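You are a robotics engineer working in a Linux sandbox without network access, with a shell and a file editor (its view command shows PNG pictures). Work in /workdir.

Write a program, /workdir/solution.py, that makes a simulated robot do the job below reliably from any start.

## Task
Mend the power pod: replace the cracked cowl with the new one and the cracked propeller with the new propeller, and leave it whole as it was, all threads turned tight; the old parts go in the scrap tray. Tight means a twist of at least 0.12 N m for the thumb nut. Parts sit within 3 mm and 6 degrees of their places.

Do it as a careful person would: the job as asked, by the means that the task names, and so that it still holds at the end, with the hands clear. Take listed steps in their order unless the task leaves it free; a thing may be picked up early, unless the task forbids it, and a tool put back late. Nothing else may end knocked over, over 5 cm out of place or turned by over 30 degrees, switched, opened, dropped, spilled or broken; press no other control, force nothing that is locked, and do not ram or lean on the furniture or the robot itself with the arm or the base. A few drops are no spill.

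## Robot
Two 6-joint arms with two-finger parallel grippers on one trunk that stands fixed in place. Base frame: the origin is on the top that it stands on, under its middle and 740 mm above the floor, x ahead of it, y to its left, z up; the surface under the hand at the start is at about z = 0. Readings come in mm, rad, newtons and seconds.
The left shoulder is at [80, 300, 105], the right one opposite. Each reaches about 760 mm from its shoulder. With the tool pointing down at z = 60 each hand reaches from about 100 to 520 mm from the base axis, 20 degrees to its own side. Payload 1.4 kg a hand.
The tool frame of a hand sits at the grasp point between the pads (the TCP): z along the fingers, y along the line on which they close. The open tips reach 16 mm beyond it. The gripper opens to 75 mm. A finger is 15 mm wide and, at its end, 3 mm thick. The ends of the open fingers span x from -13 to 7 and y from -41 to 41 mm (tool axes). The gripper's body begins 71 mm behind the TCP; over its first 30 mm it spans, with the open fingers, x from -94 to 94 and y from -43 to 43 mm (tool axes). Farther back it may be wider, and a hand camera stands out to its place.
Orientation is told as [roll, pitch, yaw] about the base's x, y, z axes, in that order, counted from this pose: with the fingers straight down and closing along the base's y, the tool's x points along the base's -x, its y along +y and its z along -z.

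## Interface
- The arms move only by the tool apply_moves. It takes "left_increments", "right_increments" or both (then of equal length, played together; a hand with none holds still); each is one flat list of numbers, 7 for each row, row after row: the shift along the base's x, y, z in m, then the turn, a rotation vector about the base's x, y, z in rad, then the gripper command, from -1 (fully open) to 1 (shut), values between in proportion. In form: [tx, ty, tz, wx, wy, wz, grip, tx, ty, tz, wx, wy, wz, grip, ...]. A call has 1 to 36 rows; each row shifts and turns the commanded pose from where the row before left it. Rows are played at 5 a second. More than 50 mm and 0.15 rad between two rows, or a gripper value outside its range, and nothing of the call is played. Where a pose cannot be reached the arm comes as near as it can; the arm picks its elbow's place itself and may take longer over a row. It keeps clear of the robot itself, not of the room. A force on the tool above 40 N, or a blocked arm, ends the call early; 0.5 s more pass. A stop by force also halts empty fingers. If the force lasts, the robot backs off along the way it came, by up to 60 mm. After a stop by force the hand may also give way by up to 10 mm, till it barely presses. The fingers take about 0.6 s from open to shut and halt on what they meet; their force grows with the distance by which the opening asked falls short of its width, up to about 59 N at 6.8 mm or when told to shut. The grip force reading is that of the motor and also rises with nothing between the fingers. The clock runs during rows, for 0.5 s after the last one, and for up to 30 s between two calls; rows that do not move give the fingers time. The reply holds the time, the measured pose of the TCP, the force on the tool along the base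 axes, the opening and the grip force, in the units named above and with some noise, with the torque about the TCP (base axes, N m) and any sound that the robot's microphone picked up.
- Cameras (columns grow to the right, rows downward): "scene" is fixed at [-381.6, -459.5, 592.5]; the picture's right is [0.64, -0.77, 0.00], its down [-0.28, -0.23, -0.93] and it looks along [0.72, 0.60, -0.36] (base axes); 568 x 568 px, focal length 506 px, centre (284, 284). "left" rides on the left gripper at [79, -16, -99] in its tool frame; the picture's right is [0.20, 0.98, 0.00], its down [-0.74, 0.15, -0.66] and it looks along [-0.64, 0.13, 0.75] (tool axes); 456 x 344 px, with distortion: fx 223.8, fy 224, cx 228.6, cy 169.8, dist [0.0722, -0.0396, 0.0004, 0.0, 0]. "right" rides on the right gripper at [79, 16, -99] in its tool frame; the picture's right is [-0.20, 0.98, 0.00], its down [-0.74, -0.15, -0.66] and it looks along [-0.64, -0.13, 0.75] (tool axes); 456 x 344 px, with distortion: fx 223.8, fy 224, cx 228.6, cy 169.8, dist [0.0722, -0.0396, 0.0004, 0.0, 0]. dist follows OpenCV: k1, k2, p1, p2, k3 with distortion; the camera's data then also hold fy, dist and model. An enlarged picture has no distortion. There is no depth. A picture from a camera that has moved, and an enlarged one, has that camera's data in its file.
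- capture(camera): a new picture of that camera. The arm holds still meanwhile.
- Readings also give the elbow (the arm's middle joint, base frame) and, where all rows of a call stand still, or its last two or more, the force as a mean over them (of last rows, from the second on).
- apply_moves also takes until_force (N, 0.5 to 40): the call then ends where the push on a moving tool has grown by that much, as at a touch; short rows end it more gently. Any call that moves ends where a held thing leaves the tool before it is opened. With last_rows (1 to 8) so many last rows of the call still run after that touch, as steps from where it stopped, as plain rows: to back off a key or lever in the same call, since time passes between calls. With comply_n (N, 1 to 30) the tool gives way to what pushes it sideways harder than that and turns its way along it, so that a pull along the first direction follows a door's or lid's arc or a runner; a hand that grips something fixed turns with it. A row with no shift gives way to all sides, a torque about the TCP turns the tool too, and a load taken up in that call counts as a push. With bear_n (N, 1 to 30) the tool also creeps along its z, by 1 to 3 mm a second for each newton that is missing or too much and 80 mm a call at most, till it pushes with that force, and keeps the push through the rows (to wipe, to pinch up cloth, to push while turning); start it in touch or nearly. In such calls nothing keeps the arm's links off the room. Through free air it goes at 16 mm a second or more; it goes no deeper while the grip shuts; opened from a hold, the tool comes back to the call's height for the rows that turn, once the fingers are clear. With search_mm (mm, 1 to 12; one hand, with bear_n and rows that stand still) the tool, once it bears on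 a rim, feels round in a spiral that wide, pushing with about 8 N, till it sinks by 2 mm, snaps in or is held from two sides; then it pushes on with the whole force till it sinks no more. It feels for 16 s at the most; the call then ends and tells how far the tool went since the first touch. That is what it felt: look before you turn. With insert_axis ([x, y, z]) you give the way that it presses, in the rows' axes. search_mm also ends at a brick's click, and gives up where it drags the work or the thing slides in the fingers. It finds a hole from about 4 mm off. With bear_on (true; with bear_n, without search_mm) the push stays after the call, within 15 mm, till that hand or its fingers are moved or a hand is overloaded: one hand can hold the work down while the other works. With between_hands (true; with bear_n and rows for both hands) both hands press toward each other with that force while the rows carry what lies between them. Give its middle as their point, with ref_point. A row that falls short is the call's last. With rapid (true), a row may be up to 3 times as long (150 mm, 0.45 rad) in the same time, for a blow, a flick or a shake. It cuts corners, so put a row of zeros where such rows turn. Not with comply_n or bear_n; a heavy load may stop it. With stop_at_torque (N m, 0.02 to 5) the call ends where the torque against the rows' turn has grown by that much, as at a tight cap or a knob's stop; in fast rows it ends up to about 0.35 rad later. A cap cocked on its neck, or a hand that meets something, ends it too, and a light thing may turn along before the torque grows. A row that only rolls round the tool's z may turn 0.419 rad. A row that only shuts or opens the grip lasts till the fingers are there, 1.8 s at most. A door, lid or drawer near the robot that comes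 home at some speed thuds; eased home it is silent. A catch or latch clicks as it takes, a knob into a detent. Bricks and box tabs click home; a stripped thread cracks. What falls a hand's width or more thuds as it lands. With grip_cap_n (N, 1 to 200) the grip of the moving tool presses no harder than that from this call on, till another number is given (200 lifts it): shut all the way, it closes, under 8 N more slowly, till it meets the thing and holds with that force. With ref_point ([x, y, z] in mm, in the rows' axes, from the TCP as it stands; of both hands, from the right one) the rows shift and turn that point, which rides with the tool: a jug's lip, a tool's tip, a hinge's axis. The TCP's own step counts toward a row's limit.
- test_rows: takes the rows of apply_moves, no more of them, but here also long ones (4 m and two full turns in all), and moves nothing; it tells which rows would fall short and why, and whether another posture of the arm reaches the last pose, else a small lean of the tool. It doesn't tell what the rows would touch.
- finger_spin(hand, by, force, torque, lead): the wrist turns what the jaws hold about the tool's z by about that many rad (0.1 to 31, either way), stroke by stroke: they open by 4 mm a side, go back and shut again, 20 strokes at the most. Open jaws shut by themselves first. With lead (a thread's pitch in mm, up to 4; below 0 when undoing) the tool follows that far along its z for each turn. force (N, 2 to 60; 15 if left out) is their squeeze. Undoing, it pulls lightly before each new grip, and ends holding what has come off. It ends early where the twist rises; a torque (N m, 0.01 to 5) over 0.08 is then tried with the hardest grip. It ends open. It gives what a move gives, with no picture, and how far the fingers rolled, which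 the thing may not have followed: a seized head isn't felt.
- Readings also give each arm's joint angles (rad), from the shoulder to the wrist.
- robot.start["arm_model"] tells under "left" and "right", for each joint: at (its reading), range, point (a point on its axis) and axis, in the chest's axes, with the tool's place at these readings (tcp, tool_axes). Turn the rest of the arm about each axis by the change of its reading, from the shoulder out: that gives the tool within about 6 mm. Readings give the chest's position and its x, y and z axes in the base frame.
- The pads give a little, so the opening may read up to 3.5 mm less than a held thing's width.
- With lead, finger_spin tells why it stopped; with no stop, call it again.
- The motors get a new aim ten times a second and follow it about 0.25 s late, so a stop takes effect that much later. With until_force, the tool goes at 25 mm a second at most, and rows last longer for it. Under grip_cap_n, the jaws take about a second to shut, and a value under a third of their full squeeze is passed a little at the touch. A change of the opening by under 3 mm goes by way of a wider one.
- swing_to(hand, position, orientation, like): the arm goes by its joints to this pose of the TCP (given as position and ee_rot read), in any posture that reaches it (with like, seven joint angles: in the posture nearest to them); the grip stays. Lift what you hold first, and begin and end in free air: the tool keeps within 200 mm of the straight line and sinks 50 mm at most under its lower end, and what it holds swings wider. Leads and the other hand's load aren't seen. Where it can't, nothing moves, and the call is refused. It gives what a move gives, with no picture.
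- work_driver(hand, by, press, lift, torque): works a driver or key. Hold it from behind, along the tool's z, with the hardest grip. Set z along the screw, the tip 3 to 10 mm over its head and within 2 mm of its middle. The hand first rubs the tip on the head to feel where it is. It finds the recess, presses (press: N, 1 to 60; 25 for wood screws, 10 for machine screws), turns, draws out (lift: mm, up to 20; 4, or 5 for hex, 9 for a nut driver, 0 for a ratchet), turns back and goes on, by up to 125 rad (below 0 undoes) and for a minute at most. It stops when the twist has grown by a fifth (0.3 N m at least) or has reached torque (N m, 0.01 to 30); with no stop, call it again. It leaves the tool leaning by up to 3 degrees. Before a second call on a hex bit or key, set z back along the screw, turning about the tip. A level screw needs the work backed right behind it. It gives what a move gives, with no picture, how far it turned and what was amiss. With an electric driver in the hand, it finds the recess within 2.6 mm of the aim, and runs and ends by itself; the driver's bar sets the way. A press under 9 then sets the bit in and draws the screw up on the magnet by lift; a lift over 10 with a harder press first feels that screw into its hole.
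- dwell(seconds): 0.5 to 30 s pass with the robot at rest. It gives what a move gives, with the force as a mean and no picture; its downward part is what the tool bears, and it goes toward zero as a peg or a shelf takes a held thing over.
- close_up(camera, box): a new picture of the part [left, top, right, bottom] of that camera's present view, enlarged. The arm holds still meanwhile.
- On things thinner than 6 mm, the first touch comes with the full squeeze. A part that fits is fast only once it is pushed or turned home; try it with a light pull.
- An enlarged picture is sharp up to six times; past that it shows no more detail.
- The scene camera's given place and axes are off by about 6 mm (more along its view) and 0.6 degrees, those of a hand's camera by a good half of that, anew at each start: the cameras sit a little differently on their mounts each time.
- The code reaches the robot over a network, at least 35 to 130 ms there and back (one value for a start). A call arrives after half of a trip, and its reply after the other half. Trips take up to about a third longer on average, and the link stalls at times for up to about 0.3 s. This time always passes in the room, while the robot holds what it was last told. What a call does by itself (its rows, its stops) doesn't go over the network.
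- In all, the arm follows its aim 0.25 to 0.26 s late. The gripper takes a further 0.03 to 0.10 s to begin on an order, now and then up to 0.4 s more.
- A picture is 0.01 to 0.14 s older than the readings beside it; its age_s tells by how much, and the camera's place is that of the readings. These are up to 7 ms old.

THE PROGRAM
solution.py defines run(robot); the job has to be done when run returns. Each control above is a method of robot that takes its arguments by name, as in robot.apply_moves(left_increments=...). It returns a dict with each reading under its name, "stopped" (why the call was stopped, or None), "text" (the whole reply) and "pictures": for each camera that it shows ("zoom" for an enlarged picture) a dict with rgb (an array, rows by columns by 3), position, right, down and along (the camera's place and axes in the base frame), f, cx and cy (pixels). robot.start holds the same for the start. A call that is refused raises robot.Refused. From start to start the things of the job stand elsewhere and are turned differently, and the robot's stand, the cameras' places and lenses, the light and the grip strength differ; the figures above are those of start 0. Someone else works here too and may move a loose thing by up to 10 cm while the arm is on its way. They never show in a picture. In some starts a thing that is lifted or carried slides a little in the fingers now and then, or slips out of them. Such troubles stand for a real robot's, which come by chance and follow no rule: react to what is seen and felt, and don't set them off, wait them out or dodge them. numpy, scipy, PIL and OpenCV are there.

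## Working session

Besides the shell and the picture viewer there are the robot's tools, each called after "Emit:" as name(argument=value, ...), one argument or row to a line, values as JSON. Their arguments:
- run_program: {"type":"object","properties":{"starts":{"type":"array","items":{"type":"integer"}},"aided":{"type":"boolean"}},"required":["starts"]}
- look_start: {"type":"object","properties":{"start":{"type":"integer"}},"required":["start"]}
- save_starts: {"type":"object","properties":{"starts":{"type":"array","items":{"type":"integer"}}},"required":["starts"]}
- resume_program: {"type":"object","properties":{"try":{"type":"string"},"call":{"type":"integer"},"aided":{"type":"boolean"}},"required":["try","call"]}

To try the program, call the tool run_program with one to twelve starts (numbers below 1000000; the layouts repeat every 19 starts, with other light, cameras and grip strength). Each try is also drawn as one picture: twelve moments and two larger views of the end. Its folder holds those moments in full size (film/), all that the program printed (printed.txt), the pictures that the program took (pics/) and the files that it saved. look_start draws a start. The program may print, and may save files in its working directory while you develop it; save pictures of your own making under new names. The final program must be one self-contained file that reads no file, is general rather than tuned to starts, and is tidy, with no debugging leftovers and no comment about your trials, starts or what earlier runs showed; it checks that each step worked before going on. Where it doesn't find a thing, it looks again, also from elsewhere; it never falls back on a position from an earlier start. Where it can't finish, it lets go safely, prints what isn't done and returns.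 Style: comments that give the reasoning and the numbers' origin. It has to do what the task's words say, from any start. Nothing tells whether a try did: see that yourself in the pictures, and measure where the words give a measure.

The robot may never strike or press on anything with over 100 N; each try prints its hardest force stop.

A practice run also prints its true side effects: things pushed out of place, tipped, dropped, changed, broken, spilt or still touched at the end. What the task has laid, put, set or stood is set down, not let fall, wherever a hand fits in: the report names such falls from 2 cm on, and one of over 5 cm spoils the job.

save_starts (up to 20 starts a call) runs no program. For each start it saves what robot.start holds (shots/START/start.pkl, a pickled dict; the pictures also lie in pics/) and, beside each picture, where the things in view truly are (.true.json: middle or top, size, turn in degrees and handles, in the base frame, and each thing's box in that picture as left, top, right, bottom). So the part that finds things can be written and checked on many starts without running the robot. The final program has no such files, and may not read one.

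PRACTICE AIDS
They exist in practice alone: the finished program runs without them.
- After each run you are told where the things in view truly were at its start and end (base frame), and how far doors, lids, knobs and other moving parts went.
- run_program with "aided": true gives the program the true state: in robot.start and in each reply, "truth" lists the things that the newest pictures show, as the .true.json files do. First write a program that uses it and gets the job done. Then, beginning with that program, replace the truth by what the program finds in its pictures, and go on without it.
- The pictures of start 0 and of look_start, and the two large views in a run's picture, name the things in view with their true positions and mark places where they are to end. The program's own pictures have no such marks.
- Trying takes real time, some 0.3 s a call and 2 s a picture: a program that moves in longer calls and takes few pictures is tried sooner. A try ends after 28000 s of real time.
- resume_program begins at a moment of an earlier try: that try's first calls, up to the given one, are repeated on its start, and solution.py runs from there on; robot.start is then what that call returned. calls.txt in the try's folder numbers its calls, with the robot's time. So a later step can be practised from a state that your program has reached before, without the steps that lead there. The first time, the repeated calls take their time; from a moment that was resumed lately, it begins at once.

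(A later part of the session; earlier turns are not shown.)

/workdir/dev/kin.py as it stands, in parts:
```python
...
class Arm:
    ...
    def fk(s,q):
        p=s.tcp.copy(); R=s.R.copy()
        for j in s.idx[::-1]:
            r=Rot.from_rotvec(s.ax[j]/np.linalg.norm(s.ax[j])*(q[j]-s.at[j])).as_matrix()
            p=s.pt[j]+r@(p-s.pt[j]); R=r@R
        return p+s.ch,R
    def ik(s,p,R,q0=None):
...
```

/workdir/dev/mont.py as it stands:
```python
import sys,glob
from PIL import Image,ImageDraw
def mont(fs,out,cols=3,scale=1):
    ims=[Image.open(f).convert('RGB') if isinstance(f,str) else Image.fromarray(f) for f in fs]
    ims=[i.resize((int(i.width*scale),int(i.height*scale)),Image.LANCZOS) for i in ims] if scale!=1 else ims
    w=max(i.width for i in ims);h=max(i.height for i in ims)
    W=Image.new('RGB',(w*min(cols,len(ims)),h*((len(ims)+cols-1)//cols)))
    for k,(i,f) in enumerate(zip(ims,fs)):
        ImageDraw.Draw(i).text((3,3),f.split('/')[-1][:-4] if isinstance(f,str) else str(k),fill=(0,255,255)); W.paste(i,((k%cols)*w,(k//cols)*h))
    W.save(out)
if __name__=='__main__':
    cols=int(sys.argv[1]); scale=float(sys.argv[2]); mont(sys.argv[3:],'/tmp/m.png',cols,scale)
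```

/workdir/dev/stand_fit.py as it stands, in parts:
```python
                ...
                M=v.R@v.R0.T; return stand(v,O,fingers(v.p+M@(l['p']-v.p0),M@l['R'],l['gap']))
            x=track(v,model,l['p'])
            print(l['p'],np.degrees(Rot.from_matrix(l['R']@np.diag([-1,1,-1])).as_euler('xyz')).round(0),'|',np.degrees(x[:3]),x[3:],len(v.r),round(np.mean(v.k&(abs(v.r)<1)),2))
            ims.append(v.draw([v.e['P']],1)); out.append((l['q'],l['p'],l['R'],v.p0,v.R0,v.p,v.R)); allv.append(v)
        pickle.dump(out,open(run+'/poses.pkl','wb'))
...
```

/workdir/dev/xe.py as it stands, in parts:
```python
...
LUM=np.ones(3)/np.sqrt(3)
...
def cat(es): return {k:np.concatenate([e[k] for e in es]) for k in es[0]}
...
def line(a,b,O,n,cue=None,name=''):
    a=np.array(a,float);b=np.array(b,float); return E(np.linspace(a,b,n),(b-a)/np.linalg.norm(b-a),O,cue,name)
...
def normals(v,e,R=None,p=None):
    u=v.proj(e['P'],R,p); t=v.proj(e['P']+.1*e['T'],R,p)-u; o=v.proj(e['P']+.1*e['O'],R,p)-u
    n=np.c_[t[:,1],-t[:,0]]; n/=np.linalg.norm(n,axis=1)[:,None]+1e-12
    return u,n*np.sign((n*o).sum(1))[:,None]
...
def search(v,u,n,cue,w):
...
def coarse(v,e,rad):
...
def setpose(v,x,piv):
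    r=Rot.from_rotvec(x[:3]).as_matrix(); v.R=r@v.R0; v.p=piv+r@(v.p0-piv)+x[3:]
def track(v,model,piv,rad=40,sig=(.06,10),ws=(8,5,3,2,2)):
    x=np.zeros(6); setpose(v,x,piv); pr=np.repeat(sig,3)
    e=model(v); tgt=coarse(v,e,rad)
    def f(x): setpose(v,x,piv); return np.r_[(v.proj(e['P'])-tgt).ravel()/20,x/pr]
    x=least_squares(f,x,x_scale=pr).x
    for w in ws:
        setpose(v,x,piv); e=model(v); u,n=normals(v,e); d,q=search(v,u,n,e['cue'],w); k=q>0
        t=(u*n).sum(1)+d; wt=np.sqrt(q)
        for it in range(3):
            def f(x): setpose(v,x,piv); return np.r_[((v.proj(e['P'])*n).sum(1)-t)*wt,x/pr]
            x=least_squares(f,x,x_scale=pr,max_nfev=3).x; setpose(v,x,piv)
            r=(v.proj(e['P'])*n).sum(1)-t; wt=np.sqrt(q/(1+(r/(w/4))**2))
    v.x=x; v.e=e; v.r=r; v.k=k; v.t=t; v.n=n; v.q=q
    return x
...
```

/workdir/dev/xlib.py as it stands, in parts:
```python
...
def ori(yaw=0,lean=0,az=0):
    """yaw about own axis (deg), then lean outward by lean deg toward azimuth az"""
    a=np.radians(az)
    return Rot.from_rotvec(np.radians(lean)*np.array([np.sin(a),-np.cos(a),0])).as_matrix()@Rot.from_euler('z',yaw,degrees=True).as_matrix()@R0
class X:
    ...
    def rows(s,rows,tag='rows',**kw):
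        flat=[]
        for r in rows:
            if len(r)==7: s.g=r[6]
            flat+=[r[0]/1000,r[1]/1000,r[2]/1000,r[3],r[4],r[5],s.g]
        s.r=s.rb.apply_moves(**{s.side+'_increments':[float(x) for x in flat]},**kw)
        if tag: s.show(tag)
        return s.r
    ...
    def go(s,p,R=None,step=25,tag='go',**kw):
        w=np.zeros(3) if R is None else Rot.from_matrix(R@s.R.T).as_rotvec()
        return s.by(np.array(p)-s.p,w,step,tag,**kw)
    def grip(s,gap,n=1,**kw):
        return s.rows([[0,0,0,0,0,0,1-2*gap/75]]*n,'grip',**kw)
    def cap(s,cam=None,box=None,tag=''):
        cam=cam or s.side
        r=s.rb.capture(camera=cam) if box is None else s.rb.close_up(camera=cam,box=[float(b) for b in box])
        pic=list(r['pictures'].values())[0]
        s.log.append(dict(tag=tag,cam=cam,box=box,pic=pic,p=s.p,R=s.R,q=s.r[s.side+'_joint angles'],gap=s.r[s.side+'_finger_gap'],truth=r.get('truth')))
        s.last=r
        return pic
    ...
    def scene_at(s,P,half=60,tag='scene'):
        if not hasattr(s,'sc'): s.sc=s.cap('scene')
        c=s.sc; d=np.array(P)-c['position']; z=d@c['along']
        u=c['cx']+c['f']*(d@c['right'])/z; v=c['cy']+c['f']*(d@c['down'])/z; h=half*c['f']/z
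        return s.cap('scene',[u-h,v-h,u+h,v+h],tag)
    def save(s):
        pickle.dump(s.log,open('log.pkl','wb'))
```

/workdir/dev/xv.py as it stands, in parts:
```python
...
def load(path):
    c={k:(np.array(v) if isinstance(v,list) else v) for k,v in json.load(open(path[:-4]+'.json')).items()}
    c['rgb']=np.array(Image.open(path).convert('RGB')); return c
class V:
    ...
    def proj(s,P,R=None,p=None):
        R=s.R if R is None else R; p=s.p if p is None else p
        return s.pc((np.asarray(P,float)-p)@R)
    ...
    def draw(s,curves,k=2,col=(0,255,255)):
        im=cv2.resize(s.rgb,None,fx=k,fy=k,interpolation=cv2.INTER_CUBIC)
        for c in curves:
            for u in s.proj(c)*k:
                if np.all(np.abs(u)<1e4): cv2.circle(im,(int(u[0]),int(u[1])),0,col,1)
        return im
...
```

```bash
cd /workdir; python3 dev/stand_fit.py runs/006_start5 runs/006_start0
```

```text
[266.2 104.  215. ] [  0. -15. -44.] | [ 1.64  4.32 -0.7 ] [ 5.49  9.11 -7.07] 192 0.64
[250.6 114.4 191.7] [ -0.  -8. -43.] | [ 1.82  3.6  -0.35] [ 1.21 10.81 -0.07] 187 0.73
[236.6 130.3 166.7] [  0.  -0. -44.] | [ 1.42  3.42 -0.32] [1.8  9.36 1.47] 185 0.72
[236.8 132.9 129.5] [ -0.   1. -44.] | [ 1.38  3.52 -0.37] [1.44 9.54 1.79] 171 0.74
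[238.4 130.8  99.8] [  0.   0. -44.] | [ 1.77  4.02 -0.36] [ 2.41 10.24  2.8 ] 123 0.75
[236.7 131.8 126.7] [  0.   0. -43.] | [ 1.38  3.44 -0.25] [ 2.4  10.24  1.06] 166 0.72
[237.4 131.2 167.5] [ -0.  -1. -43.] | [ 0.94  4.76 -0.61] [ 8.3   5.96 -4.62] 169 0.58
[259.3 108.8 164.2] [ -0.  -0. -44.] | [ 1.47  3.5  -0.2 ] [ 2.95 10.28  1.68] 161 0.73
[278.5 131.7 163.8] [ -0.  -0. -43.] | [ 0.94  4.88 -0.34] [ 6.34  2.38 -5.96] 123 0.63
[261.  110.9 165. ] [ -0.   0. -44.] | [ 1.54  3.49 -0.09] [2.62 9.57 2.06] 161 0.7
[238.2  88.5 164.1] [  0.   0. -43.] | [ 1.88  3.4  -0.36] [ 3.69 11.44  1.23] 179 0.75
[258.9 109.4 164.9] [  0.   0. -43.] | [ 1.55  3.62 -0.36] [1.96 9.15 1.24] 162 0.77
[258.4 111.9 165.9] [  0.   0. -24.] | [ 1.57  3.78 -0.3 ] [1.59 8.41 1.11] 155 0.7
[259.6 110.6 166. ] [ -0.  -0. -43.] | [ 1.66  3.65 -0.14] [ 2.43 10.6   1.75] 160 0.74
[259.  109.5 164.6] [ -0.   0. -63.] | [ 1.8   3.52 -0.14] [ 3.03 10.33  1.07] 180 0.77
[258.  109.9 165.9] [  0.  -0. -44.] | [ 1.6   3.59 -0.38] [1.88 9.56 1.63] 165 0.72
[258.9 111.4 175. ] [  8.  -4. -44.] | [ 2.17  3.87 -0.19] [ 2.41 10.63 -0.22] 157 0.71
[259.2 108.5 174.2] [  0.  -5. -43.] | [ 1.86  3.65 -0.44] [ 0.91 10.4   0.71] 173 0.72
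[259.4 110.4 175.4] [ -8.  -6. -43.] | [ 1.45  3.53 -0.47] [0.82 9.19 1.15] 185 0.73
[259.3 110.8 174.8] [ -1.  -5. -44.] | [ 1.63  3.63 -0.34] [ 1.62 11.03  1.05] 171 0.74
[258.9 109.6 174.4] [  0. -11. -43.] | [ 1.77  5.22 -0.65] [ 7.76  6.64 -7.5 ] 187 0.6
[259.5 109.9 175.7] [  0. -20. -43.] | [ 1.87  3.41 -0.98] [ 0.32 10.91 -4.31] 211 0.76
[258.4 110.6 175.4] [ -0. -13. -44.] | [ 1.87  5.13 -0.76] [ 7.28  5.57 -7.88] 196 0.6
[259.6 109.7 174.8] [ -0.  -5. -44.] | [ 1.48  4.41 -0.29] [ 4.63  8.15 -2.95] 172 0.64
[288.1  84.  180.6] [ -0.  -8. -44.] | [ 1.78  3.58 -0.44] [ 1.73 11.11 -0.27] 181 0.78
[309.1  62.4 181.7] [  0. -10. -44.] | [ 1.92  3.62 -0.49] [ 1.91 10.97 -0.91] 154 0.82
[310.7  60.3 183.4] [-7. -7.  2.] | [ 1.58  3.82 -0.83] [ 0.05  9.54 -0.97] 159 0.78
[309.1  62.4 185.4] [-10.   0.  47.] | [ 1.21  3.83 -0.77] [-1.05  8.95 -1.84] 156 0.78
[309.7  61.1 184. ] [  6.  -7. -88.] | [ 4.12  3.47 -0.32] [ 1.69  4.95 -1.43] 170 0.5
[310.2  63.5 185.9] [  10.   -0. -134.] | [ 3.65  2.7  -0.56] [ 0.53  8.22 -3.41] 171 0.58
[310.2  61.  186.1] [  1. -10. -45.] | [ 1.93  3.65 -0.73] [ 1.27 10.06 -1.27] 151 0.82
[295.6 304.7 215.5] [ -0. -15.   1.] | [-2.1  -1.4   3.17] [ 6.03  5.22 12.74] 218 0.21
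[276.7 303.2 190.6] [ 0. -8.  1.] | [-1.07 -2.9   3.31] [-2.91  2.81  8.2 ] 238 0.19
[257.  303.3 164.1] [0. 0. 1.] | [-0.23 -6.61  3.79] [ 2.17  0.51 -1.32] 207 0.5
[256.  302.8 129.1] [-0.  1.  1.] | [ 0.65 -6.5   4.46] [ 4.68 -1.92 -2.82] 202 0.6
[256.8 303.9 100.2] [ 0. -0.  1.] | [ 0.2  -3.97  5.43] [ 3.56 -3.09  4.32] 157 0.55
[256.4 303.5 129.7] [-0. -0.  1.] | [-0.46 -8.82  3.9 ] [ 1.4   0.75 -5.95] 203 0.83
[256.5 303.5 165.4] [-0.  0.  1.] | [-0.22 -6.62  3.83] [ 2.4   0.82 -1.55] 207 0.51
[284.3 304.3 166. ] [-0.  1.  1.] | [-0.46 -8.8   4.04] [ 0.98  1.64 -6.31] 211 0.83
[288.3 332.8 164.5] [ 0. -1.  1.] | [ 0.37 -4.25  2.52] [5.48 5.83 0.3 ] 191 0.26
[289.8 303.7 164.2] [-0. -0.  1.] | [-0.49 -8.74  4.06] [ 1.3   1.51 -5.16] 213 0.84
[287.1 273.6 164.9] [-0.  0.  1.] | [-0.95 -6.05  4.24] [ 6.79 -3.49 -2.64] 211 0.57
[286.9 302.6 165.2] [0. 0. 1.] | [-0.6  -8.84  3.87] [ 1.33  0.47 -5.66] 213 0.84
[287.9 305.4 164.7] [ 0.  0. 21.] | [ 0.05 -8.65  3.74] [ 2.04  2.94 -5.21] 212 0.84
[285.8 303.4 165.1] [0. 0. 2.] | [-0.46 -8.81  4.09] [ 1.17  1.62 -5.98] 212 0.83
[287.1 304.2 164.4] [ -0.   0. -19.] | [-0.11 -7.21  4.31] [ 3.38 -2.1  -3.2 ] 226 0.51
[286.1 301.8 164.8] [-0.  0.  0.] | [-0.47 -8.67  3.82] [ 1.39 -0.05 -5.64] 211 0.79
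[287.8 305.4 175.1] [ 8. -5.  0.] | [-1.54 -7.52  3.71] [ 2.24 -0.89  0.04] 225 0.55
[287.  303.1 175. ] [ 1. -5.  1.] | [-0.64 -4.02  3.32] [6.03 1.08 4.59] 229 0.31
[287.7 303.9 175.6] [-8. -5.  2.] | [ 0.06 -3.17  2.98] [6.98 5.03 3.88] 232 0.3
[286.6 303.5 175. ] [-0. -5.  1.] | [-0.48 -4.14  3.41] [5.37 1.97 5.04] 230 0.31
[287.2 303.9 175.5] [  0. -12.   1.] | [-1.04 -3.46  3.52] [7.57 1.71 9.37] 231 0.3
[286.7 303.8 175. ] [  0. -20.   1.] | [-1.72 -5.02  3.2 ] [-12.73   1.45  12.7 ] 235 0.23
[285.5 303.3 175.1] [  0. -12.   1.] | [-1.08 -3.45  3.42] [7.08 1.99 9.49] 230 0.26
[287.3 303.4 175.5] [-0. -5.  1.] | [-0.63 -7.02  3.76] [2.67 1.51 0.49] 230 0.55
[326.7 303.7 179.2] [ 0. -8.  1.] | [ 0.48 -2.95  3.19] [ 1.87 -0.67 13.58] 214 0.21
[357.7 305.5 183.3] [  0. -10.   1.] | [-1.21 -8.53  3.58] [1.86 0.97 1.14] 147 0.86
[358.7 304.6 183.1] [-7. -7. 46.] | [ 1.44 -0.32  1.32] [12.52  1.4  -4.57] 134 0.2
[357.1 304.8 186.1] [-10.  -0.  91.] | [ 2.02 -1.83 -1.27] [ 8.27 -0.87 22.41] 190 0.12
[358.  305.  182.7] [  7.  -7. -44.] | [-2.31 -8.46  3.81] [-0.07 -0.59  1.38] 146 0.86
[357.7 305.2 185.8] [ 10.  -0. -89.] | [-2.82 -5.46  3.31] [ 3.33 -0.93  4.53] 151 0.36
[355.8 304.9 184.8] [  0. -10.   0.] | [-1.2  -8.53  3.49] [1.97 0.82 0.88] 152 0.88
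baseb0 621 [-0.5   0.1   0.64]
baseb1 119 [-0.67 -0.11  0.14]
baset0 109 [-0.41  0.17  0.59]
baset1 794 [0.   0.28 0.65]
bpb 944 [-0.42 -0.12  0.  ]
bpt 1088 [-0.07  0.02  0.12]
cowl 907 [0.07 0.22 0.33]
plyb0 795 [-0.25 -0.09  0.05]
plyb1 538 [-0.18 -0.04  0.17]
plyt0 145 [-0.13  0.06  0.22]
plyt1 1108 [-0.16 -0.02  0.11]
screw 909 [-0.26  0.04  0.34]
```

View /tmp/m.png

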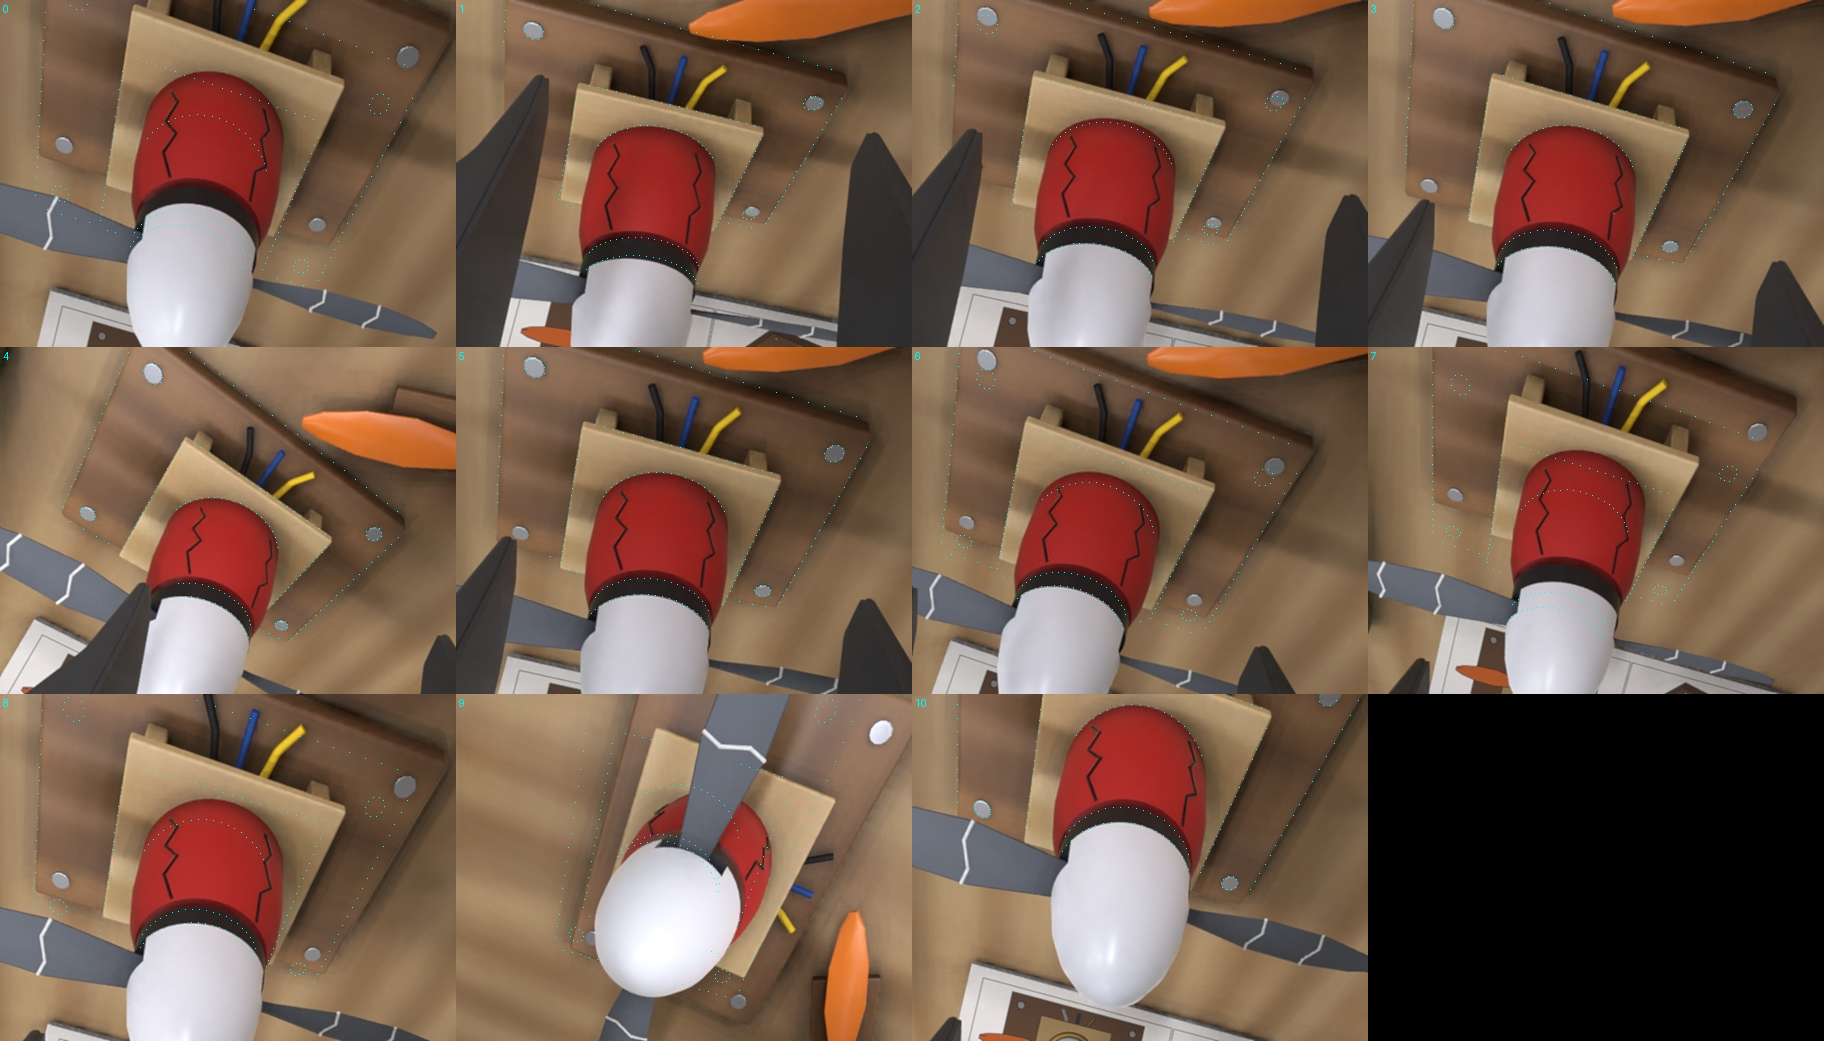

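```bash
cd /workdir/dev; python3 - <<'EOF'
s=open('xe.py').read()
s=s.replace("def track(v,model,piv,rad=40,sig=(.06,10),ws=(8,5,3,2,2)):\n    x=np.zeros(6); setpose(v,x,piv); pr=np.repeat(sig,3)","def track(v,model,piv,rad=40,sig=(.06,10),ws=(8,5,3,3,2,2),x0=None):\n    x0=np.zeros(6) if x0 is None else x0\n    x=x0.copy(); setpose(v,x,piv); pr=np.repeat(sig,3)")
s=s.replace("x/pr]","(x-x0)/pr]")
open('xe.py','w').write(s)
s=open('stand_fit.py').read()
s=s.replace("x=track(v,model,l['p'])","x=track(v,model,l['p'],x0=X0[run[-6:]],rad=16,sig=(.02,4))").replace("    allv=[]","    allv=[]; X0={'start5':np.r_[np.radians([1.7,3.6,-.4]),2,10,0],'start0':np.r_[np.radians([-.6,-8.7,3.8]),1.4,1,-3]}")
s=s.replace("            print(l['p']","            if 0: print(l['p']").replace("out.append((l['q'],l['p'],l['R'],v.p0,v.R0,v.p,v.R))","out.append((l['q'],l['p'],l['R'],v.p0,v.R0,v.p,v.R,np.mean(v.k&(abs(v.r)<1))))")
open('stand_fit.py','w').write(s)
EOF
python3 stand_fit.py ../runs/006_start5 ../runs/006_start0
cat > errfit.py <<'EOF'
import sys,pickle
from kin import *
np.set_printoptions(precision=2,suppress=True,linewidth=200)
for run in sys.argv[1:]:
    st=pickle.load(open(run+'/start.pkl','rb')); a=Arm(st,'left'); D=pickle.load(open(run+'/poses.pkl','rb'))
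    qs=[a.ik(d[1],d[2],np.array(d[0]))[0] for d in D]
    print('q diff',np.degrees(np.mean([q-d[0] for q,d in zip(qs,D)],0)),np.degrees(np.std([q-d[0] for q,d in zip(qs,D)],0)))
    def res(x,show=False):
        out=[]
        for q,d in zip(qs,D):
            q=q.copy(); q[a.idx]+=x[:6]; p,R=a.fk(q)
            pc=p+R@(d[2].T@(d[3]-d[1])+x[6:9])+x[12:15]; Rc=R@Rot.from_rotvec(x[9:12]).as_matrix()@d[2].T@d[4]
            w=Rot.from_matrix(d[6]@Rc.T).as_rotvec(); piv=d[1]-[0,0,100]
            e=d[5]+d[6]@Rc.T@(piv-pc)-piv
            if show: print(d[1],np.degrees(w),e,round(d[7],2))
            out+=list(np.degrees(w)/.15)+list(e/.3)
        return np.r_[out,x[:6]/.06,x[6:9]/3.5,x[9:12]/.006,x[12:15]/.3]
    r=least_squares(res,np.zeros(15),loss='soft_l1',x_scale=np.r_[[.01]*6,1,1,1,.01,.01,.01,1,1,1])
    print('offs',np.degrees(r.x[:6]),'cam',r.x[6:9],np.degrees(r.x[9:12]),r.x[12:],r.cost); res(r.x,True)
EOF
python3 errfit.py ../runs/006_start5 ../runs/006_start0
```

```text
baseb0 655 [-0.78  0.04  0.71]
baseb1 56 [-1.08 -0.69  0.06]
baset0 203 [-0.06  0.23  0.5 ]
baset1 828 [0.13 0.31 0.51]
bpb 1045 [-0.18 -0.09 -0.  ]
bpt 1230 [-0.02  0.03  0.09]
cowl 1273 [0.14 0.23 0.31]
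plyb0 1024 [-0.25 -0.17 -0.  ]
plyb1 528 [-0.19 -0.05  0.14]
plyt0 197 [0.   0.09 0.2 ]
plyt1 1225 [-0.05  0.02  0.11]
screw 1475 [-0.27  0.02  0.25]
q diff [-0.    0.01  0.   -0.03  0.03 -0.    0.02] [0.05 0.05 0.   0.06 0.06 0.05 0.07]
offs [-0.39  0.03  1.19  2.6  -1.27 -0.75] cam [-0.34  0.8  -5.56] [ 0.04 -0.01 -0.01] [12.78  0.14 -2.02] 247.69156748282052
[266.2 104.  215. ] [-0.21  0.65 -0.21] [ 2.36 -1.09 -4.47] 0.65
[250.6 114.4 191.7] [-0.14  1.11  0.01] [ 2.77 -2.58 -4.82] 0.53
[236.6 130.3 166.7] [-0.24 -0.23 -0.02] [ 0.26 -0.61 -0.04] 0.73
[236.8 132.9 129.5] [-0.24 -0.15 -0.1 ] [ 0.32 -0.76  0.09] 0.74
[238.4 130.8  99.8] [ 0.07  0.29 -0.06] [ 0.92 -0.04  0.88] 0.72
[236.7 131.8 126.7] [-0.26 -0.21  0.03] [ 1.45 -0.25 -0.55] 0.72
[237.4 131.2 167.5] [-0.2  -0.27  0.02] [ 0.52 -0.06 -0.05] 0.76
[259.3 108.8 164.2] [-0.16 -0.14  0.08] [1.09 0.35 0.14] 0.73
[278.5 131.7 163.8] [ 0.17 -0.08  0.07] [ 0.86 -1.74 -0.26] 0.66
[261.  110.9 165. ] [-0.08 -0.17  0.17] [ 0.87 -0.07  0.36] 0.72
[238.2  88.5 164.1] [-0.11 -0.08 -0.08] [ 0.76  0.66 -0.6 ] 0.75
[258.9 109.4 164.9] [-0.11 -0.03 -0.08] [-0.17 -0.63 -0.47] 0.77
[258.4 111.9 165.9] [ 0.1   0.05 -0.01] [-0.   -0.67 -0.74] 0.7
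[259.6 110.6 166. ] [ 0.04 -0.02  0.15] [0.41 1.09 0.1 ] 0.74
[259.  109.5 164.6] [-0.02 -0.07  0.15] [ 0.5   0.52 -0.21] 0.77
[258.  109.9 165.9] [-0.06 -0.06 -0.08] [-0.17 -0.18  0.06] 0.72
[258.9 111.4 175. ] [0.11 0.28 0.18] [-0.12  0.77 -0.49] 0.72
[259.2 108.5 174.2] [ 0.13  0.05 -0.03] [-0.91  0.58  0.41] 0.71
[259.4 110.4 175.4] [ 0.11 -0.12 -0.08] [-0.68 -0.12  0.59] 0.73
[259.3 110.8 174.8] [-0.35  0.74  0.17] [ 1.37 -1.4  -2.68] 0.64
[258.9 109.6 174.4] [0.18 0.12 0.11] [-0.25  0.81  0.17] 0.72
[259.5 109.9 175.7] [-0.01 -0.03 -0.26] [-0.41 -0.08 -0.3 ] 0.76
[258.4 110.6 175.4] [ 0.12  0.01 -0.01] [-0.66  0.18  0.16] 0.72
[259.6 109.7 174.8] [ 0.01 -0.04  0.08] [-0.31  0.4   0.35] 0.73
[288.1  84.  180.6] [ 0.06 -0.01  0.03] [-0.08  1.03  0.18] 0.77
[309.1  62.4 181.7] [0.17 0.05 0.03] [-0.16  0.84  0.06] 0.82
[310.7  60.3 183.4] [ 0.15  0.14 -0.32] [-0.89 -0.09 -0.02] 0.78
[309.1  62.4 185.4] [-0.03  0.12 -0.25] [-0.57 -0.2   0.82] 0.78
[309.7  61.1 184. ] [0.1  0.05 0.11] [-1.22  1.49  0.29] 0.82
[310.2  63.5 185.9] [ 0.1   0.09 -0.01] [-0.49  1.48  0.16] 0.76
[310.2  61.  186.1] [ 0.15  0.09 -0.19] [-0.98 -0.09 -0.16] 0.82
q diff [ 0.01  0.    0.    0.08 -0.06  0.    0.02] [0.04 0.05 0.   0.06 0.05 0.04 0.05]
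offs [-0.37 -1.15  1.15 -8.71 -0.39  3.54] cam [1.11 1.22 1.52] [ 0.05 -0.05 -0.06] [-29.44   1.77   0.05] 186.1948431694957
[295.6 304.7 215.5] [-0.05  0.02 -0.  ] [0.27 0.03 0.77] 0.86
[276.7 303.2 190.6] [-0.03 -0.05  0.06] [0.19 0.53 0.18] 0.86
[257.  303.3 164.1] [ 0.09 -0.14 -0.08] [ 0.   -0.15  0.02] 0.84
[256.  302.8 129.1] [ 0.13 -0.05 -0.04] [ 0.01 -0.1   0.23] 0.83
[256.8 303.9 100.2] [0.23 0.25 0.02] [-0.48 -0.28  0.84] 0.8
[256.4 303.5 129.7] [ 0.07 -0.09  0.  ] [ 0.06 -0.24 -0.07] 0.83
[256.5 303.5 165.4] [ 0.08 -0.12 -0.01] [ 0.22  0.02 -0.2 ] 0.85
[284.3 304.3 166. ] [-0.01 -0.07  0.1 ] [-0.24  0.31 -0.35] 0.83
[288.3 332.8 164.5] [-0.15  0.02 -0.16] [ 0.3  -0.09 -0.51] 0.8
[289.8 303.7 164.2] [ 0.04 -0.05  0.15] [-0.03  0.29  0.06] 0.83
[287.1 273.6 164.9] [ 0.04 -0.04  0.04] [ 0.04  0.1  -0.22] 0.84
[286.9 302.6 165.2] [-0.01 -0.11 -0.05] [ 0.08 -0.6  -0.18] 0.83
[287.9 305.4 164.7] [ 0.04  0.11 -0.17] [-0.09  0.11 -0.1 ] 0.86
[285.8 303.4 165.1] [ 0.06 -0.06  0.17] [-0.16  0.52 -0.4 ] 0.83
[287.1 304.2 164.4] [-0.02 -0.01  0.12] [-0.27  0.33 -0.09] 0.81
[286.1 301.8 164.8] [ 0.02 -0.11 -0.14] [-0.1  -0.68 -0.38] 0.84
[287.8 305.4 175.1] [-0.12 -0.01  0.07] [0.1  0.11 0.11] 0.84
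[287.  303.1 175. ] [ 0.04 -0.   -0.12] [ 0.01 -0.19  0.27] 0.86
[287.7 303.9 175.6] [ 0.1   0.06 -0.08] [ 0.09  0.08 -0.21] 0.84
[286.6 303.5 175. ] [-0.03 -0.02  0.07] [0.24 0.32 0.17] 0.86
[287.2 303.9 175.5] [-0.05  0.01  0.09] [0.38 0.28 0.68] 0.87
[286.7 303.8 175. ] [ 0.01 -0.01 -0.17] [ 0.22 -0.26  0.8 ] 0.86
[285.5 303.3 175.1] [-0.02 -0.07  0.06] [0.15 0.48 0.22] 0.84
[287.3 303.4 175.5] [ 0.   -0.04  0.08] [0.07 0.31 0.09] 0.85
[326.7 303.7 179.2] [-0.06  0.07  0.09] [-0.16  0.45 -0.16] 0.86
[357.7 305.5 183.3] [-0.06  0.22 -0.13] [-0.38 -0.88 -0.41] 0.86
[358.7 304.6 183.1] [-0.08  0.24 -0.2 ] [0.2  0.02 0.1 ] 0.75
[357.1 304.8 186.1] [-0.38 -0.3  -0.24] [-0.64 -2.34  0.28] 0.38
[358.  305.  182.7] [-0.26  0.1   0.15] [-0.73 -0.84 -0.83] 0.89
[357.7 305.2 185.8] [-0.39  0.    0.05] [-1.01  0.78  2.2 ] 0.69
[355.8 304.9 184.8] [-0.02  0.22 -0.22] [-0.27 -0.78 -0.5 ] 0.88
```

```bash
cd /workdir
cat > solution.py <<'EOF'
import sys; sys.path.insert(0,'/workdir/dev')
from xlib import *
def run(robot):
    x=X(robot)
    x.go([400,300,200],ori(0,25),tag='')
    x.go([230,520,150],ori(52,0),tag='')
    x.rows([[0]*6],tag='')
    x.cap(box=[120,105,330,230]);x.cap(box=[130,115,200,185]);x.cap(box=[265,135,335,205])
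    x.go([250,80,120],ori(-40,0),tag='') if 0 else None
    x.go([280,300,200],ori(0,12),tag='')
    x.go([230,150,130],ori(-52,0),tag='')
    x.scene_at(x.p+[0,0,25],60)
    x.go([230,150,130],ori(38,0),tag='')
    x.scene_at(x.p+[0,0,25],60)
    x.grip(16)
    x.scene_at(x.p+[0,0,5],35)
    x.go([230,150,130],ori(-52,0),tag='')
    x.scene_at(x.p+[0,0,5],35)
    x.go([300,300,200],ori(0,12),tag='')
    x.go([280,300,120],ori(0,0),tag='')
    print(robot.test_rows(left_increments=[0,0,0.01,0,0,0,-1]*8))
    x.save()
EOF
```

```text
(no output)
```

Emit:
run_program(
  starts=[9],
)

```text
start 9: the program ran to its end; ended at 23 s after 19 calls; force stops 0; side effects: none; picture: runs/007_start9/film.png
truly, at the start (base frame, mm): new cowl middle [377.0, 411.0, 26.0], turned -103.0 degrees; spinner backplate middle [367.0, 305.0, 95.0], turned -90.0 degrees; new propeller middle [214.0, 495.0, 20.0], turned -63.0 degrees; spinner cone middle [367.0, 305.0, 124.0], turned -90.0 degrees; cracked cowl middle [367.0, 305.0, 62.0], turned -90.0 degrees; cracked propeller middle [367.0, 305.0, 103.0], turned -90.0 degrees; scrap top [388.0, 106.0, 4.0], turned -87.0 degrees; red plug middle [434.0, -275.0, 6.0], turned -90.0 degrees; orange plug middle [430.0, -330.0, 6.0], turned -90.0 degrees; red plug middle [434.0, -215.0, 6.0], turned -90.0 degrees; red lead middle [313.0, -245.0, 3.0]; black plug middle [434.0, -160.0, 6.0], turned -90.0 degrees; black lead middle [313.0, -130.0, 3.0]; scrap tray middle [388.0, 106.0, 15.0], turned -87.0 degrees; black plug middle [434.0, -100.0, 6.0], turned -90.0 degrees; leaflet middle [631.0, 427.0, 133.0], turned -86.0 degrees
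truly, at the end (base frame, mm): new cowl middle [377.0, 411.0, 26.0], turned -103.0 degrees; spinner backplate middle [367.0, 305.0, 95.0], turned -90.0 degrees; new propeller middle [214.0, 495.0, 20.0], turned -63.0 degrees; spinner cone middle [367.0, 305.0, 124.0], turned -90.0 degrees; cracked cowl middle [367.0, 305.0, 62.0], turned -90.0 degrees; cracked propeller middle [367.0, 305.0, 103.0], turned -90.0 degrees; scrap top [388.0, 106.0, 4.0], turned -87.0 degrees; red plug middle [434.0, -275.0, 6.0], turned -90.0 degrees; orange plug middle [430.0, -330.0, 6.0], turned -90.0 degrees; red plug middle [434.0, -215.0, 6.0], turned -90.0 degrees; red lead middle [313.0, -245.0, 3.0]; black plug middle [434.0, -160.0, 6.0], turned -90.0 degrees; black lead middle [313.0, -130.0, 3.0]; black plug middle [434.0, -100.0, 6.0], turned -90.0 degrees; propeller rest middle [214.0, 495.0, 12.0], turned -63.0 degrees; scrap tray middle [388.0, 106.0, 15.0], turned -87.0 degrees
grip 15.3 [231.4, 148.2, 130.5] [-0.1 -0.6 37.7] F [-0.5, -0.6, 0.0] T [-0.04, 0.01, 0.0] gap 16.3 0.1  
{'stopped': None, 'text': 'left hand would fall short: row 7, 8 (row 7: joint 4 at its end (1 is at the shoulder); short by 12.0 mm and 0.0 rad; no clear posture reaches the last pose from here; it does with the tool turned by [0.192, -0.192, 0.0] rad about the base axes)', 'left hand would fall short': 'row 7, 8 (row 7: joint 4 at its end (1 is at the shoulder); short by 12.0 mm and 0.0 rad; no clear posture reaches the last pose from here; it does with the tool turned by [0.192, -0.192, 0.0] rad about the base axes)', 'pictures': {}}
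```

Emit:
save_starts(
  starts=[24,27,30,43,46,49,62,65,68,81,84,87,100,103,106,119,122,125,138,141],
)

```text
shots/24: start.pkl, pics/000_scene.true.json, pics/000_right.true.json, pics/000_left.true.json
shots/27: start.pkl, pics/000_scene.true.json, pics/000_right.true.json, pics/000_left.true.json
shots/30: start.pkl, pics/000_scene.true.json, pics/000_right.true.json, pics/000_left.true.json
shots/43: start.pkl, pics/000_scene.true.json, pics/000_right.true.json, pics/000_left.true.json
shots/46: start.pkl, pics/000_scene.true.json, pics/000_right.true.json, pics/000_left.true.json
shots/49: start.pkl, pics/000_scene.true.json, pics/000_right.true.json, pics/000_left.true.json
shots/62: start.pkl, pics/000_scene.true.json, pics/000_right.true.json, pics/000_left.true.json
shots/65: start.pkl, pics/000_scene.true.json, pics/000_right.true.json, pics/000_left.true.json
shots/68: start.pkl, pics/000_scene.true.json, pics/000_right.true.json, pics/000_left.true.json
shots/81: start.pkl, pics/000_scene.true.json, pics/000_right.true.json, pics/000_left.true.json
shots/84: start.pkl, pics/000_scene.true.json, pics/000_right.true.json, pics/000_left.true.json
shots/87: start.pkl, pics/000_scene.true.json, pics/000_right.true.json, pics/000_left.true.json
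shots/100: start.pkl, pics/000_scene.true.json, pics/000_right.true.json, pics/000_left.true.json
shots/103: start.pkl, pics/000_scene.true.json, pics/000_right.true.json, pics/000_left.true.json
shots/106: start.pkl, pics/000_scene.true.json, pics/000_right.true.json, pics/000_left.true.json
shots/119: start.pkl, pics/000_scene.true.json, pics/000_right.true.json, pics/000_left.true.json
shots/122: start.pkl, pics/000_scene.true.json, pics/000_right.true.json, pics/000_left.true.json
shots/125: start.pkl, pics/000_scene.true.json, pics/000_right.true.json, pics/000_left.true.json
shots/138: start.pkl, pics/000_scene.true.json, pics/000_right.true.json, pics/000_left.true.json
shots/141: start.pkl, pics/000_scene.true.json, pics/000_right.true.json, pics/000_left.true.json
```

```bash
cd /workdir; python3 dev/mont.py 4 0.8 runs/00[78]_start9/pics/*zoom.png
```

```text
(no output)
```

View /tmp/m.png

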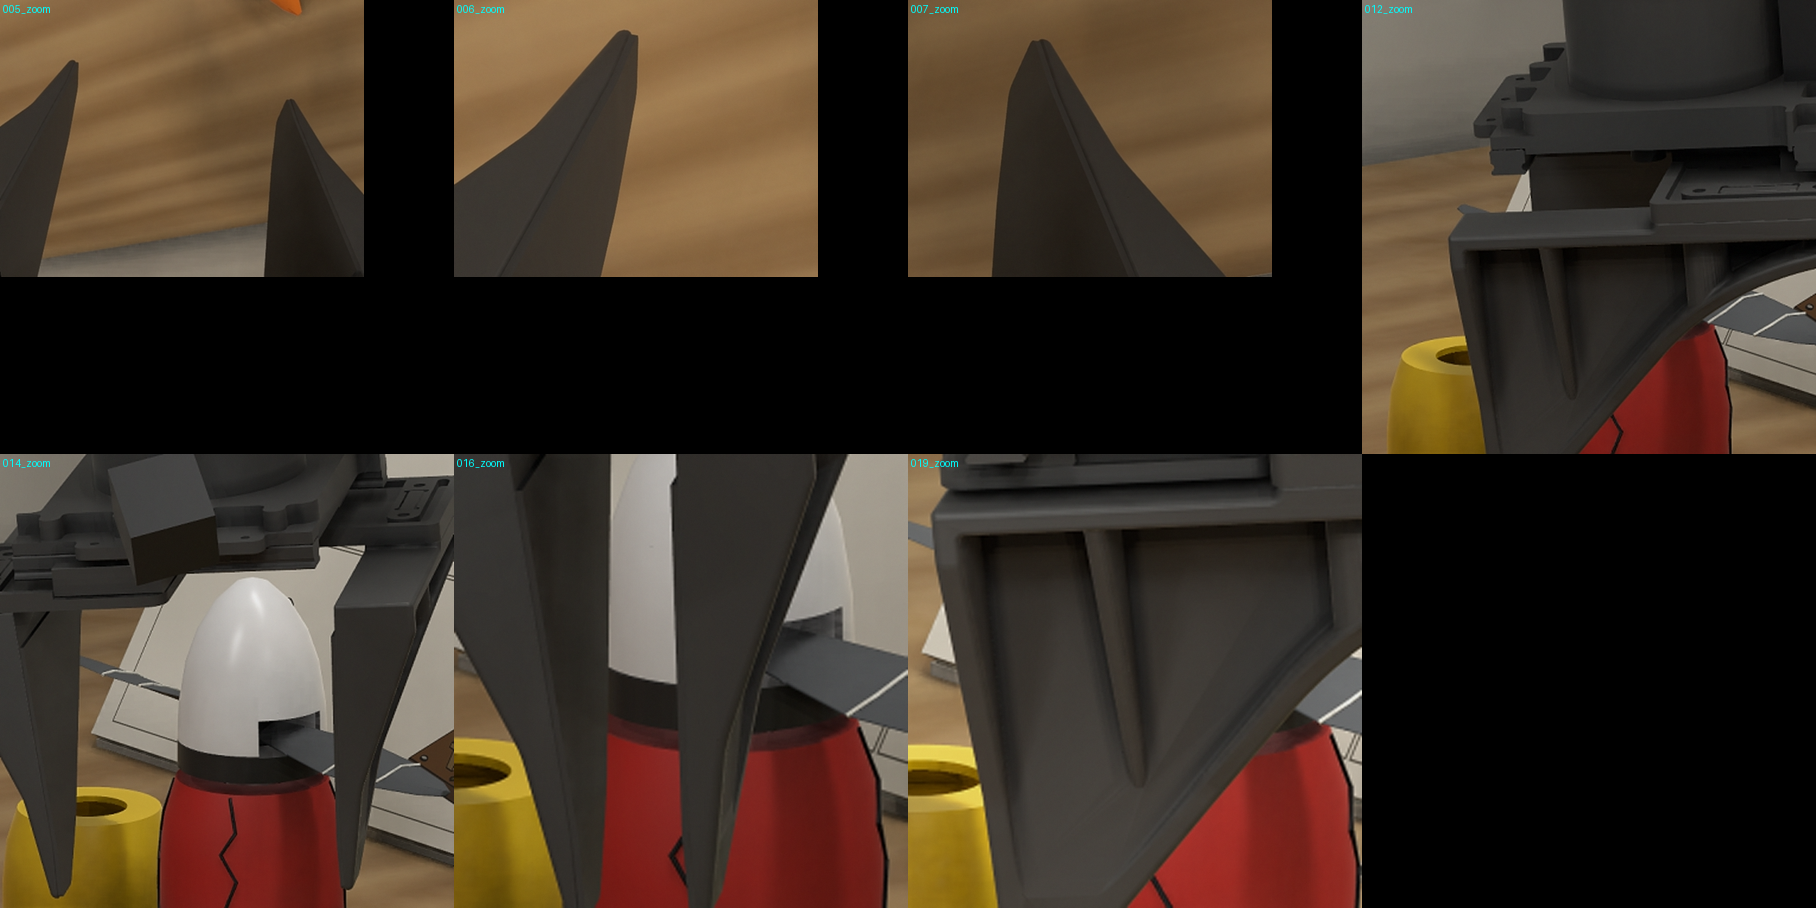

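```bash
cd /workdir/dev; cat > finger_fit.py <<'EOF'
from xe import *
from mont import mont
import glob
R0=np.diag([-1.,1,-1])
def toolview(pic,p,R):
    v=V(pic); v.R0=R.T@v.R; v.p0=R.T@(v.p-p); v.R=v.R0.copy(); v.p=v.p0.copy(); return v
def model(g,gap):
    xn,xf,zt,xs,y0,xk,yk,zk,xu,yu=g; es=[]
    for s in(-1,1):
        h=gap/2; P=lambda x,y,z:np.array([x,s*(h+y),z])
        es.append(line(P(xf+(xs-xf)*.08,0,zt-.08*(zt+14)),P(xs,0,-14),[-1,0,0],14,-LUM,'far'))
        es.append(line(P(xf+2,0,zt),P(xn-2,0,zt),[0,0,1],5,-LUM,'end'))
        a=P(xn,y0,zt);b=P(xk,yk,zk);c=P(xu,yu,-40)
        es.append(line(a+(b-a)*.12,a+(b-a)*.85,[0,s,0],10,-LUM,'low')); es.append(line(b+(c-b)*.15,c,[0,s,0],10,-LUM,'up'))
    return cat(es)
vs=[]
for f in sorted(glob.glob('../shots/*/start.pkl')):
    d=pickle.load(open(f,'rb'))
    for h in('left','right'):
        R=Rot.from_euler('xyz',d[h+'_ee_rot']).as_matrix()@R0
        v=toolview(d['pictures'][h],np.array(d[h+'_position']),R); v.h=h; v.w=1; vs.append(v)
for h in('left','right'):
    print(h,np.mean([v.p0 for v in vs if v.h==h],0),np.std([v.p0 for v in vs if v.h==h],0),np.round(np.mean([v.R0 for v in vs if v.h==h],0),4).tolist())
l=pickle.load(open('../runs/007_start9/log.pkl','rb'))[0]; z=toolview(l['pic'],l['p'],l['R']); z.h='z'; z.w=3; vs.append(z)
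def tri(a,b,h):
    def f(x): return np.r_[z.proj([x[0],x[1]-h,x[2]])-a,z.proj([x[0],x[1]+h,x[2]])-b]
    r=least_squares(f,[0,0,16]); return r.x,r.fun
print(tri([97,78],[360,126],37.5),tri([96,107],[345,155],37.5))
g=np.array([7,-7,16,-30,3,10,8,-14,13,20.])
for v in vs:
    e=model(g,75); tgt=coarse(v,e,14 if v.w==1 else 30)
    def f(x): v.p=v.p0+x; return np.r_[(v.proj(e['P'])-tgt).ravel()/10,x/3]
    v.x=least_squares(f,np.zeros(3)).x; v.p=v.p0+v.x
from scipy.sparse import lil_matrix
for w in(6,4,3,2,2,1.5,1.5):
    e=model(g,75); obs=[]
    for v in vs:
        v.p=v.p0+v.x; u,n=normals(v,e); d,q=search(v,u,n,e['cue'],w*v.w**.5); obs.append((n,(u*n).sum(1)+d,np.sqrt(q/(1+(2*d/w)**2))))
    m=len(e['P'])+3
    def f(x):
        P=model(x[:10],75)['P']; out=[]
        for i,(v,(n,t,wt)) in enumerate(zip(vs,obs)):
            out.append(np.r_[((v.proj(P,v.R0,v.p0+x[10+3*i:13+3*i])*n).sum(1)-t)*wt/.3*v.w**.5,x[10+3*i:13+3*i]/2.5])
        return np.concatenate(out)
    S=lil_matrix((m*len(vs),10+3*len(vs))); S[:,:10]=1
    for i in range(len(vs)): S[m*i:m*i+m,10+3*i:13+3*i]=1
    r=least_squares(f,np.r_[g,np.concatenate([v.x for v in vs])],jac_sparsity=S,max_nfev=40,x_scale='jac'); g=r.x[:10]
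    for i,v in enumerate(vs): v.x=r.x[10+3*i:13+3*i]; v.p=v.p0+v.x
    print(w,g,r.cost)
X=np.array([v.x for v in vs]); print(X.mean(0),X.std(0),z.x,[ (s,vs[2*i].x) for i,s in enumerate(sorted(glob.glob('../shots/*'))) if s.split('/')[-1] in('0','5','9')])
mont([z.draw([model(g,75)['P']],2)]+[v.draw([model(g,75)['P']],2) for v in vs[:3]],'/tmp/m.png',2,.8)
EOF
time python3 finger_fit.py
```

```text
left [ 78.93 -16.38 -99.49] [0.76 0.74 0.17] [[0.2031, -0.7387, -0.6427], [0.9792, 0.1533, 0.1331], [0.0002, -0.6564, 0.7544]]
right [ 78.87  16.4  -99.26] [0.58 0.51 0.16] [[-0.2028, -0.7386, -0.6429], [0.9792, -0.1529, -0.1333], [0.0002, -0.6566, 0.7543]]
(array([ 6.41, -2.85, 18.33]), array([-0.14,  0.77,  0.15, -0.83])) (array([-4.42, -3.2 , 19.28]), array([-0.49,  2.91,  0.52, -3.11]))
6 [  4.86  -8.56  12.13 -27.18   2.83   5.94   7.63 -16.05   5.9   18.88] 22348.838961618705
4 [  5.56  -7.36  14.69 -28.93   2.53   5.85   7.24 -12.52   5.75  19.17] 5809.610104950341
3 [  5.76  -6.95  15.12 -28.97   2.36   5.88   7.14 -12.27   5.94  18.76] 3343.1584751056444
2 [  5.81  -6.83  15.27 -29.04   2.3    5.87   7.13 -12.19   6.05  18.61] 2171.3330436145034
2 [  5.83  -6.8   15.3  -29.05   2.29   5.87   7.12 -12.19   6.09  18.55] 2152.7555340723097
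1.5 [  5.82  -6.78  15.31 -29.07   2.29   5.86   7.14 -12.21   6.1   18.54] 1731.1749342837215
1.5 [  5.82  -6.78  15.31 -29.07   2.3    5.86   7.14 -12.21   6.1   18.54] 1723.174809532531
[-0.    0.05 -0.  ] [3.11 1.94 3.13] [-0.83  2.83 -4.45] [('../shots/0', array([-0.44, -0.15,  5.86])), ('../shots/5', array([-1.31, -0.07, -1.17])), ('../shots/9', array([-0.24,  2.61, -3.93]))]
real	0m5.024s
user	0m4.723s
sys	0m0.388s
```

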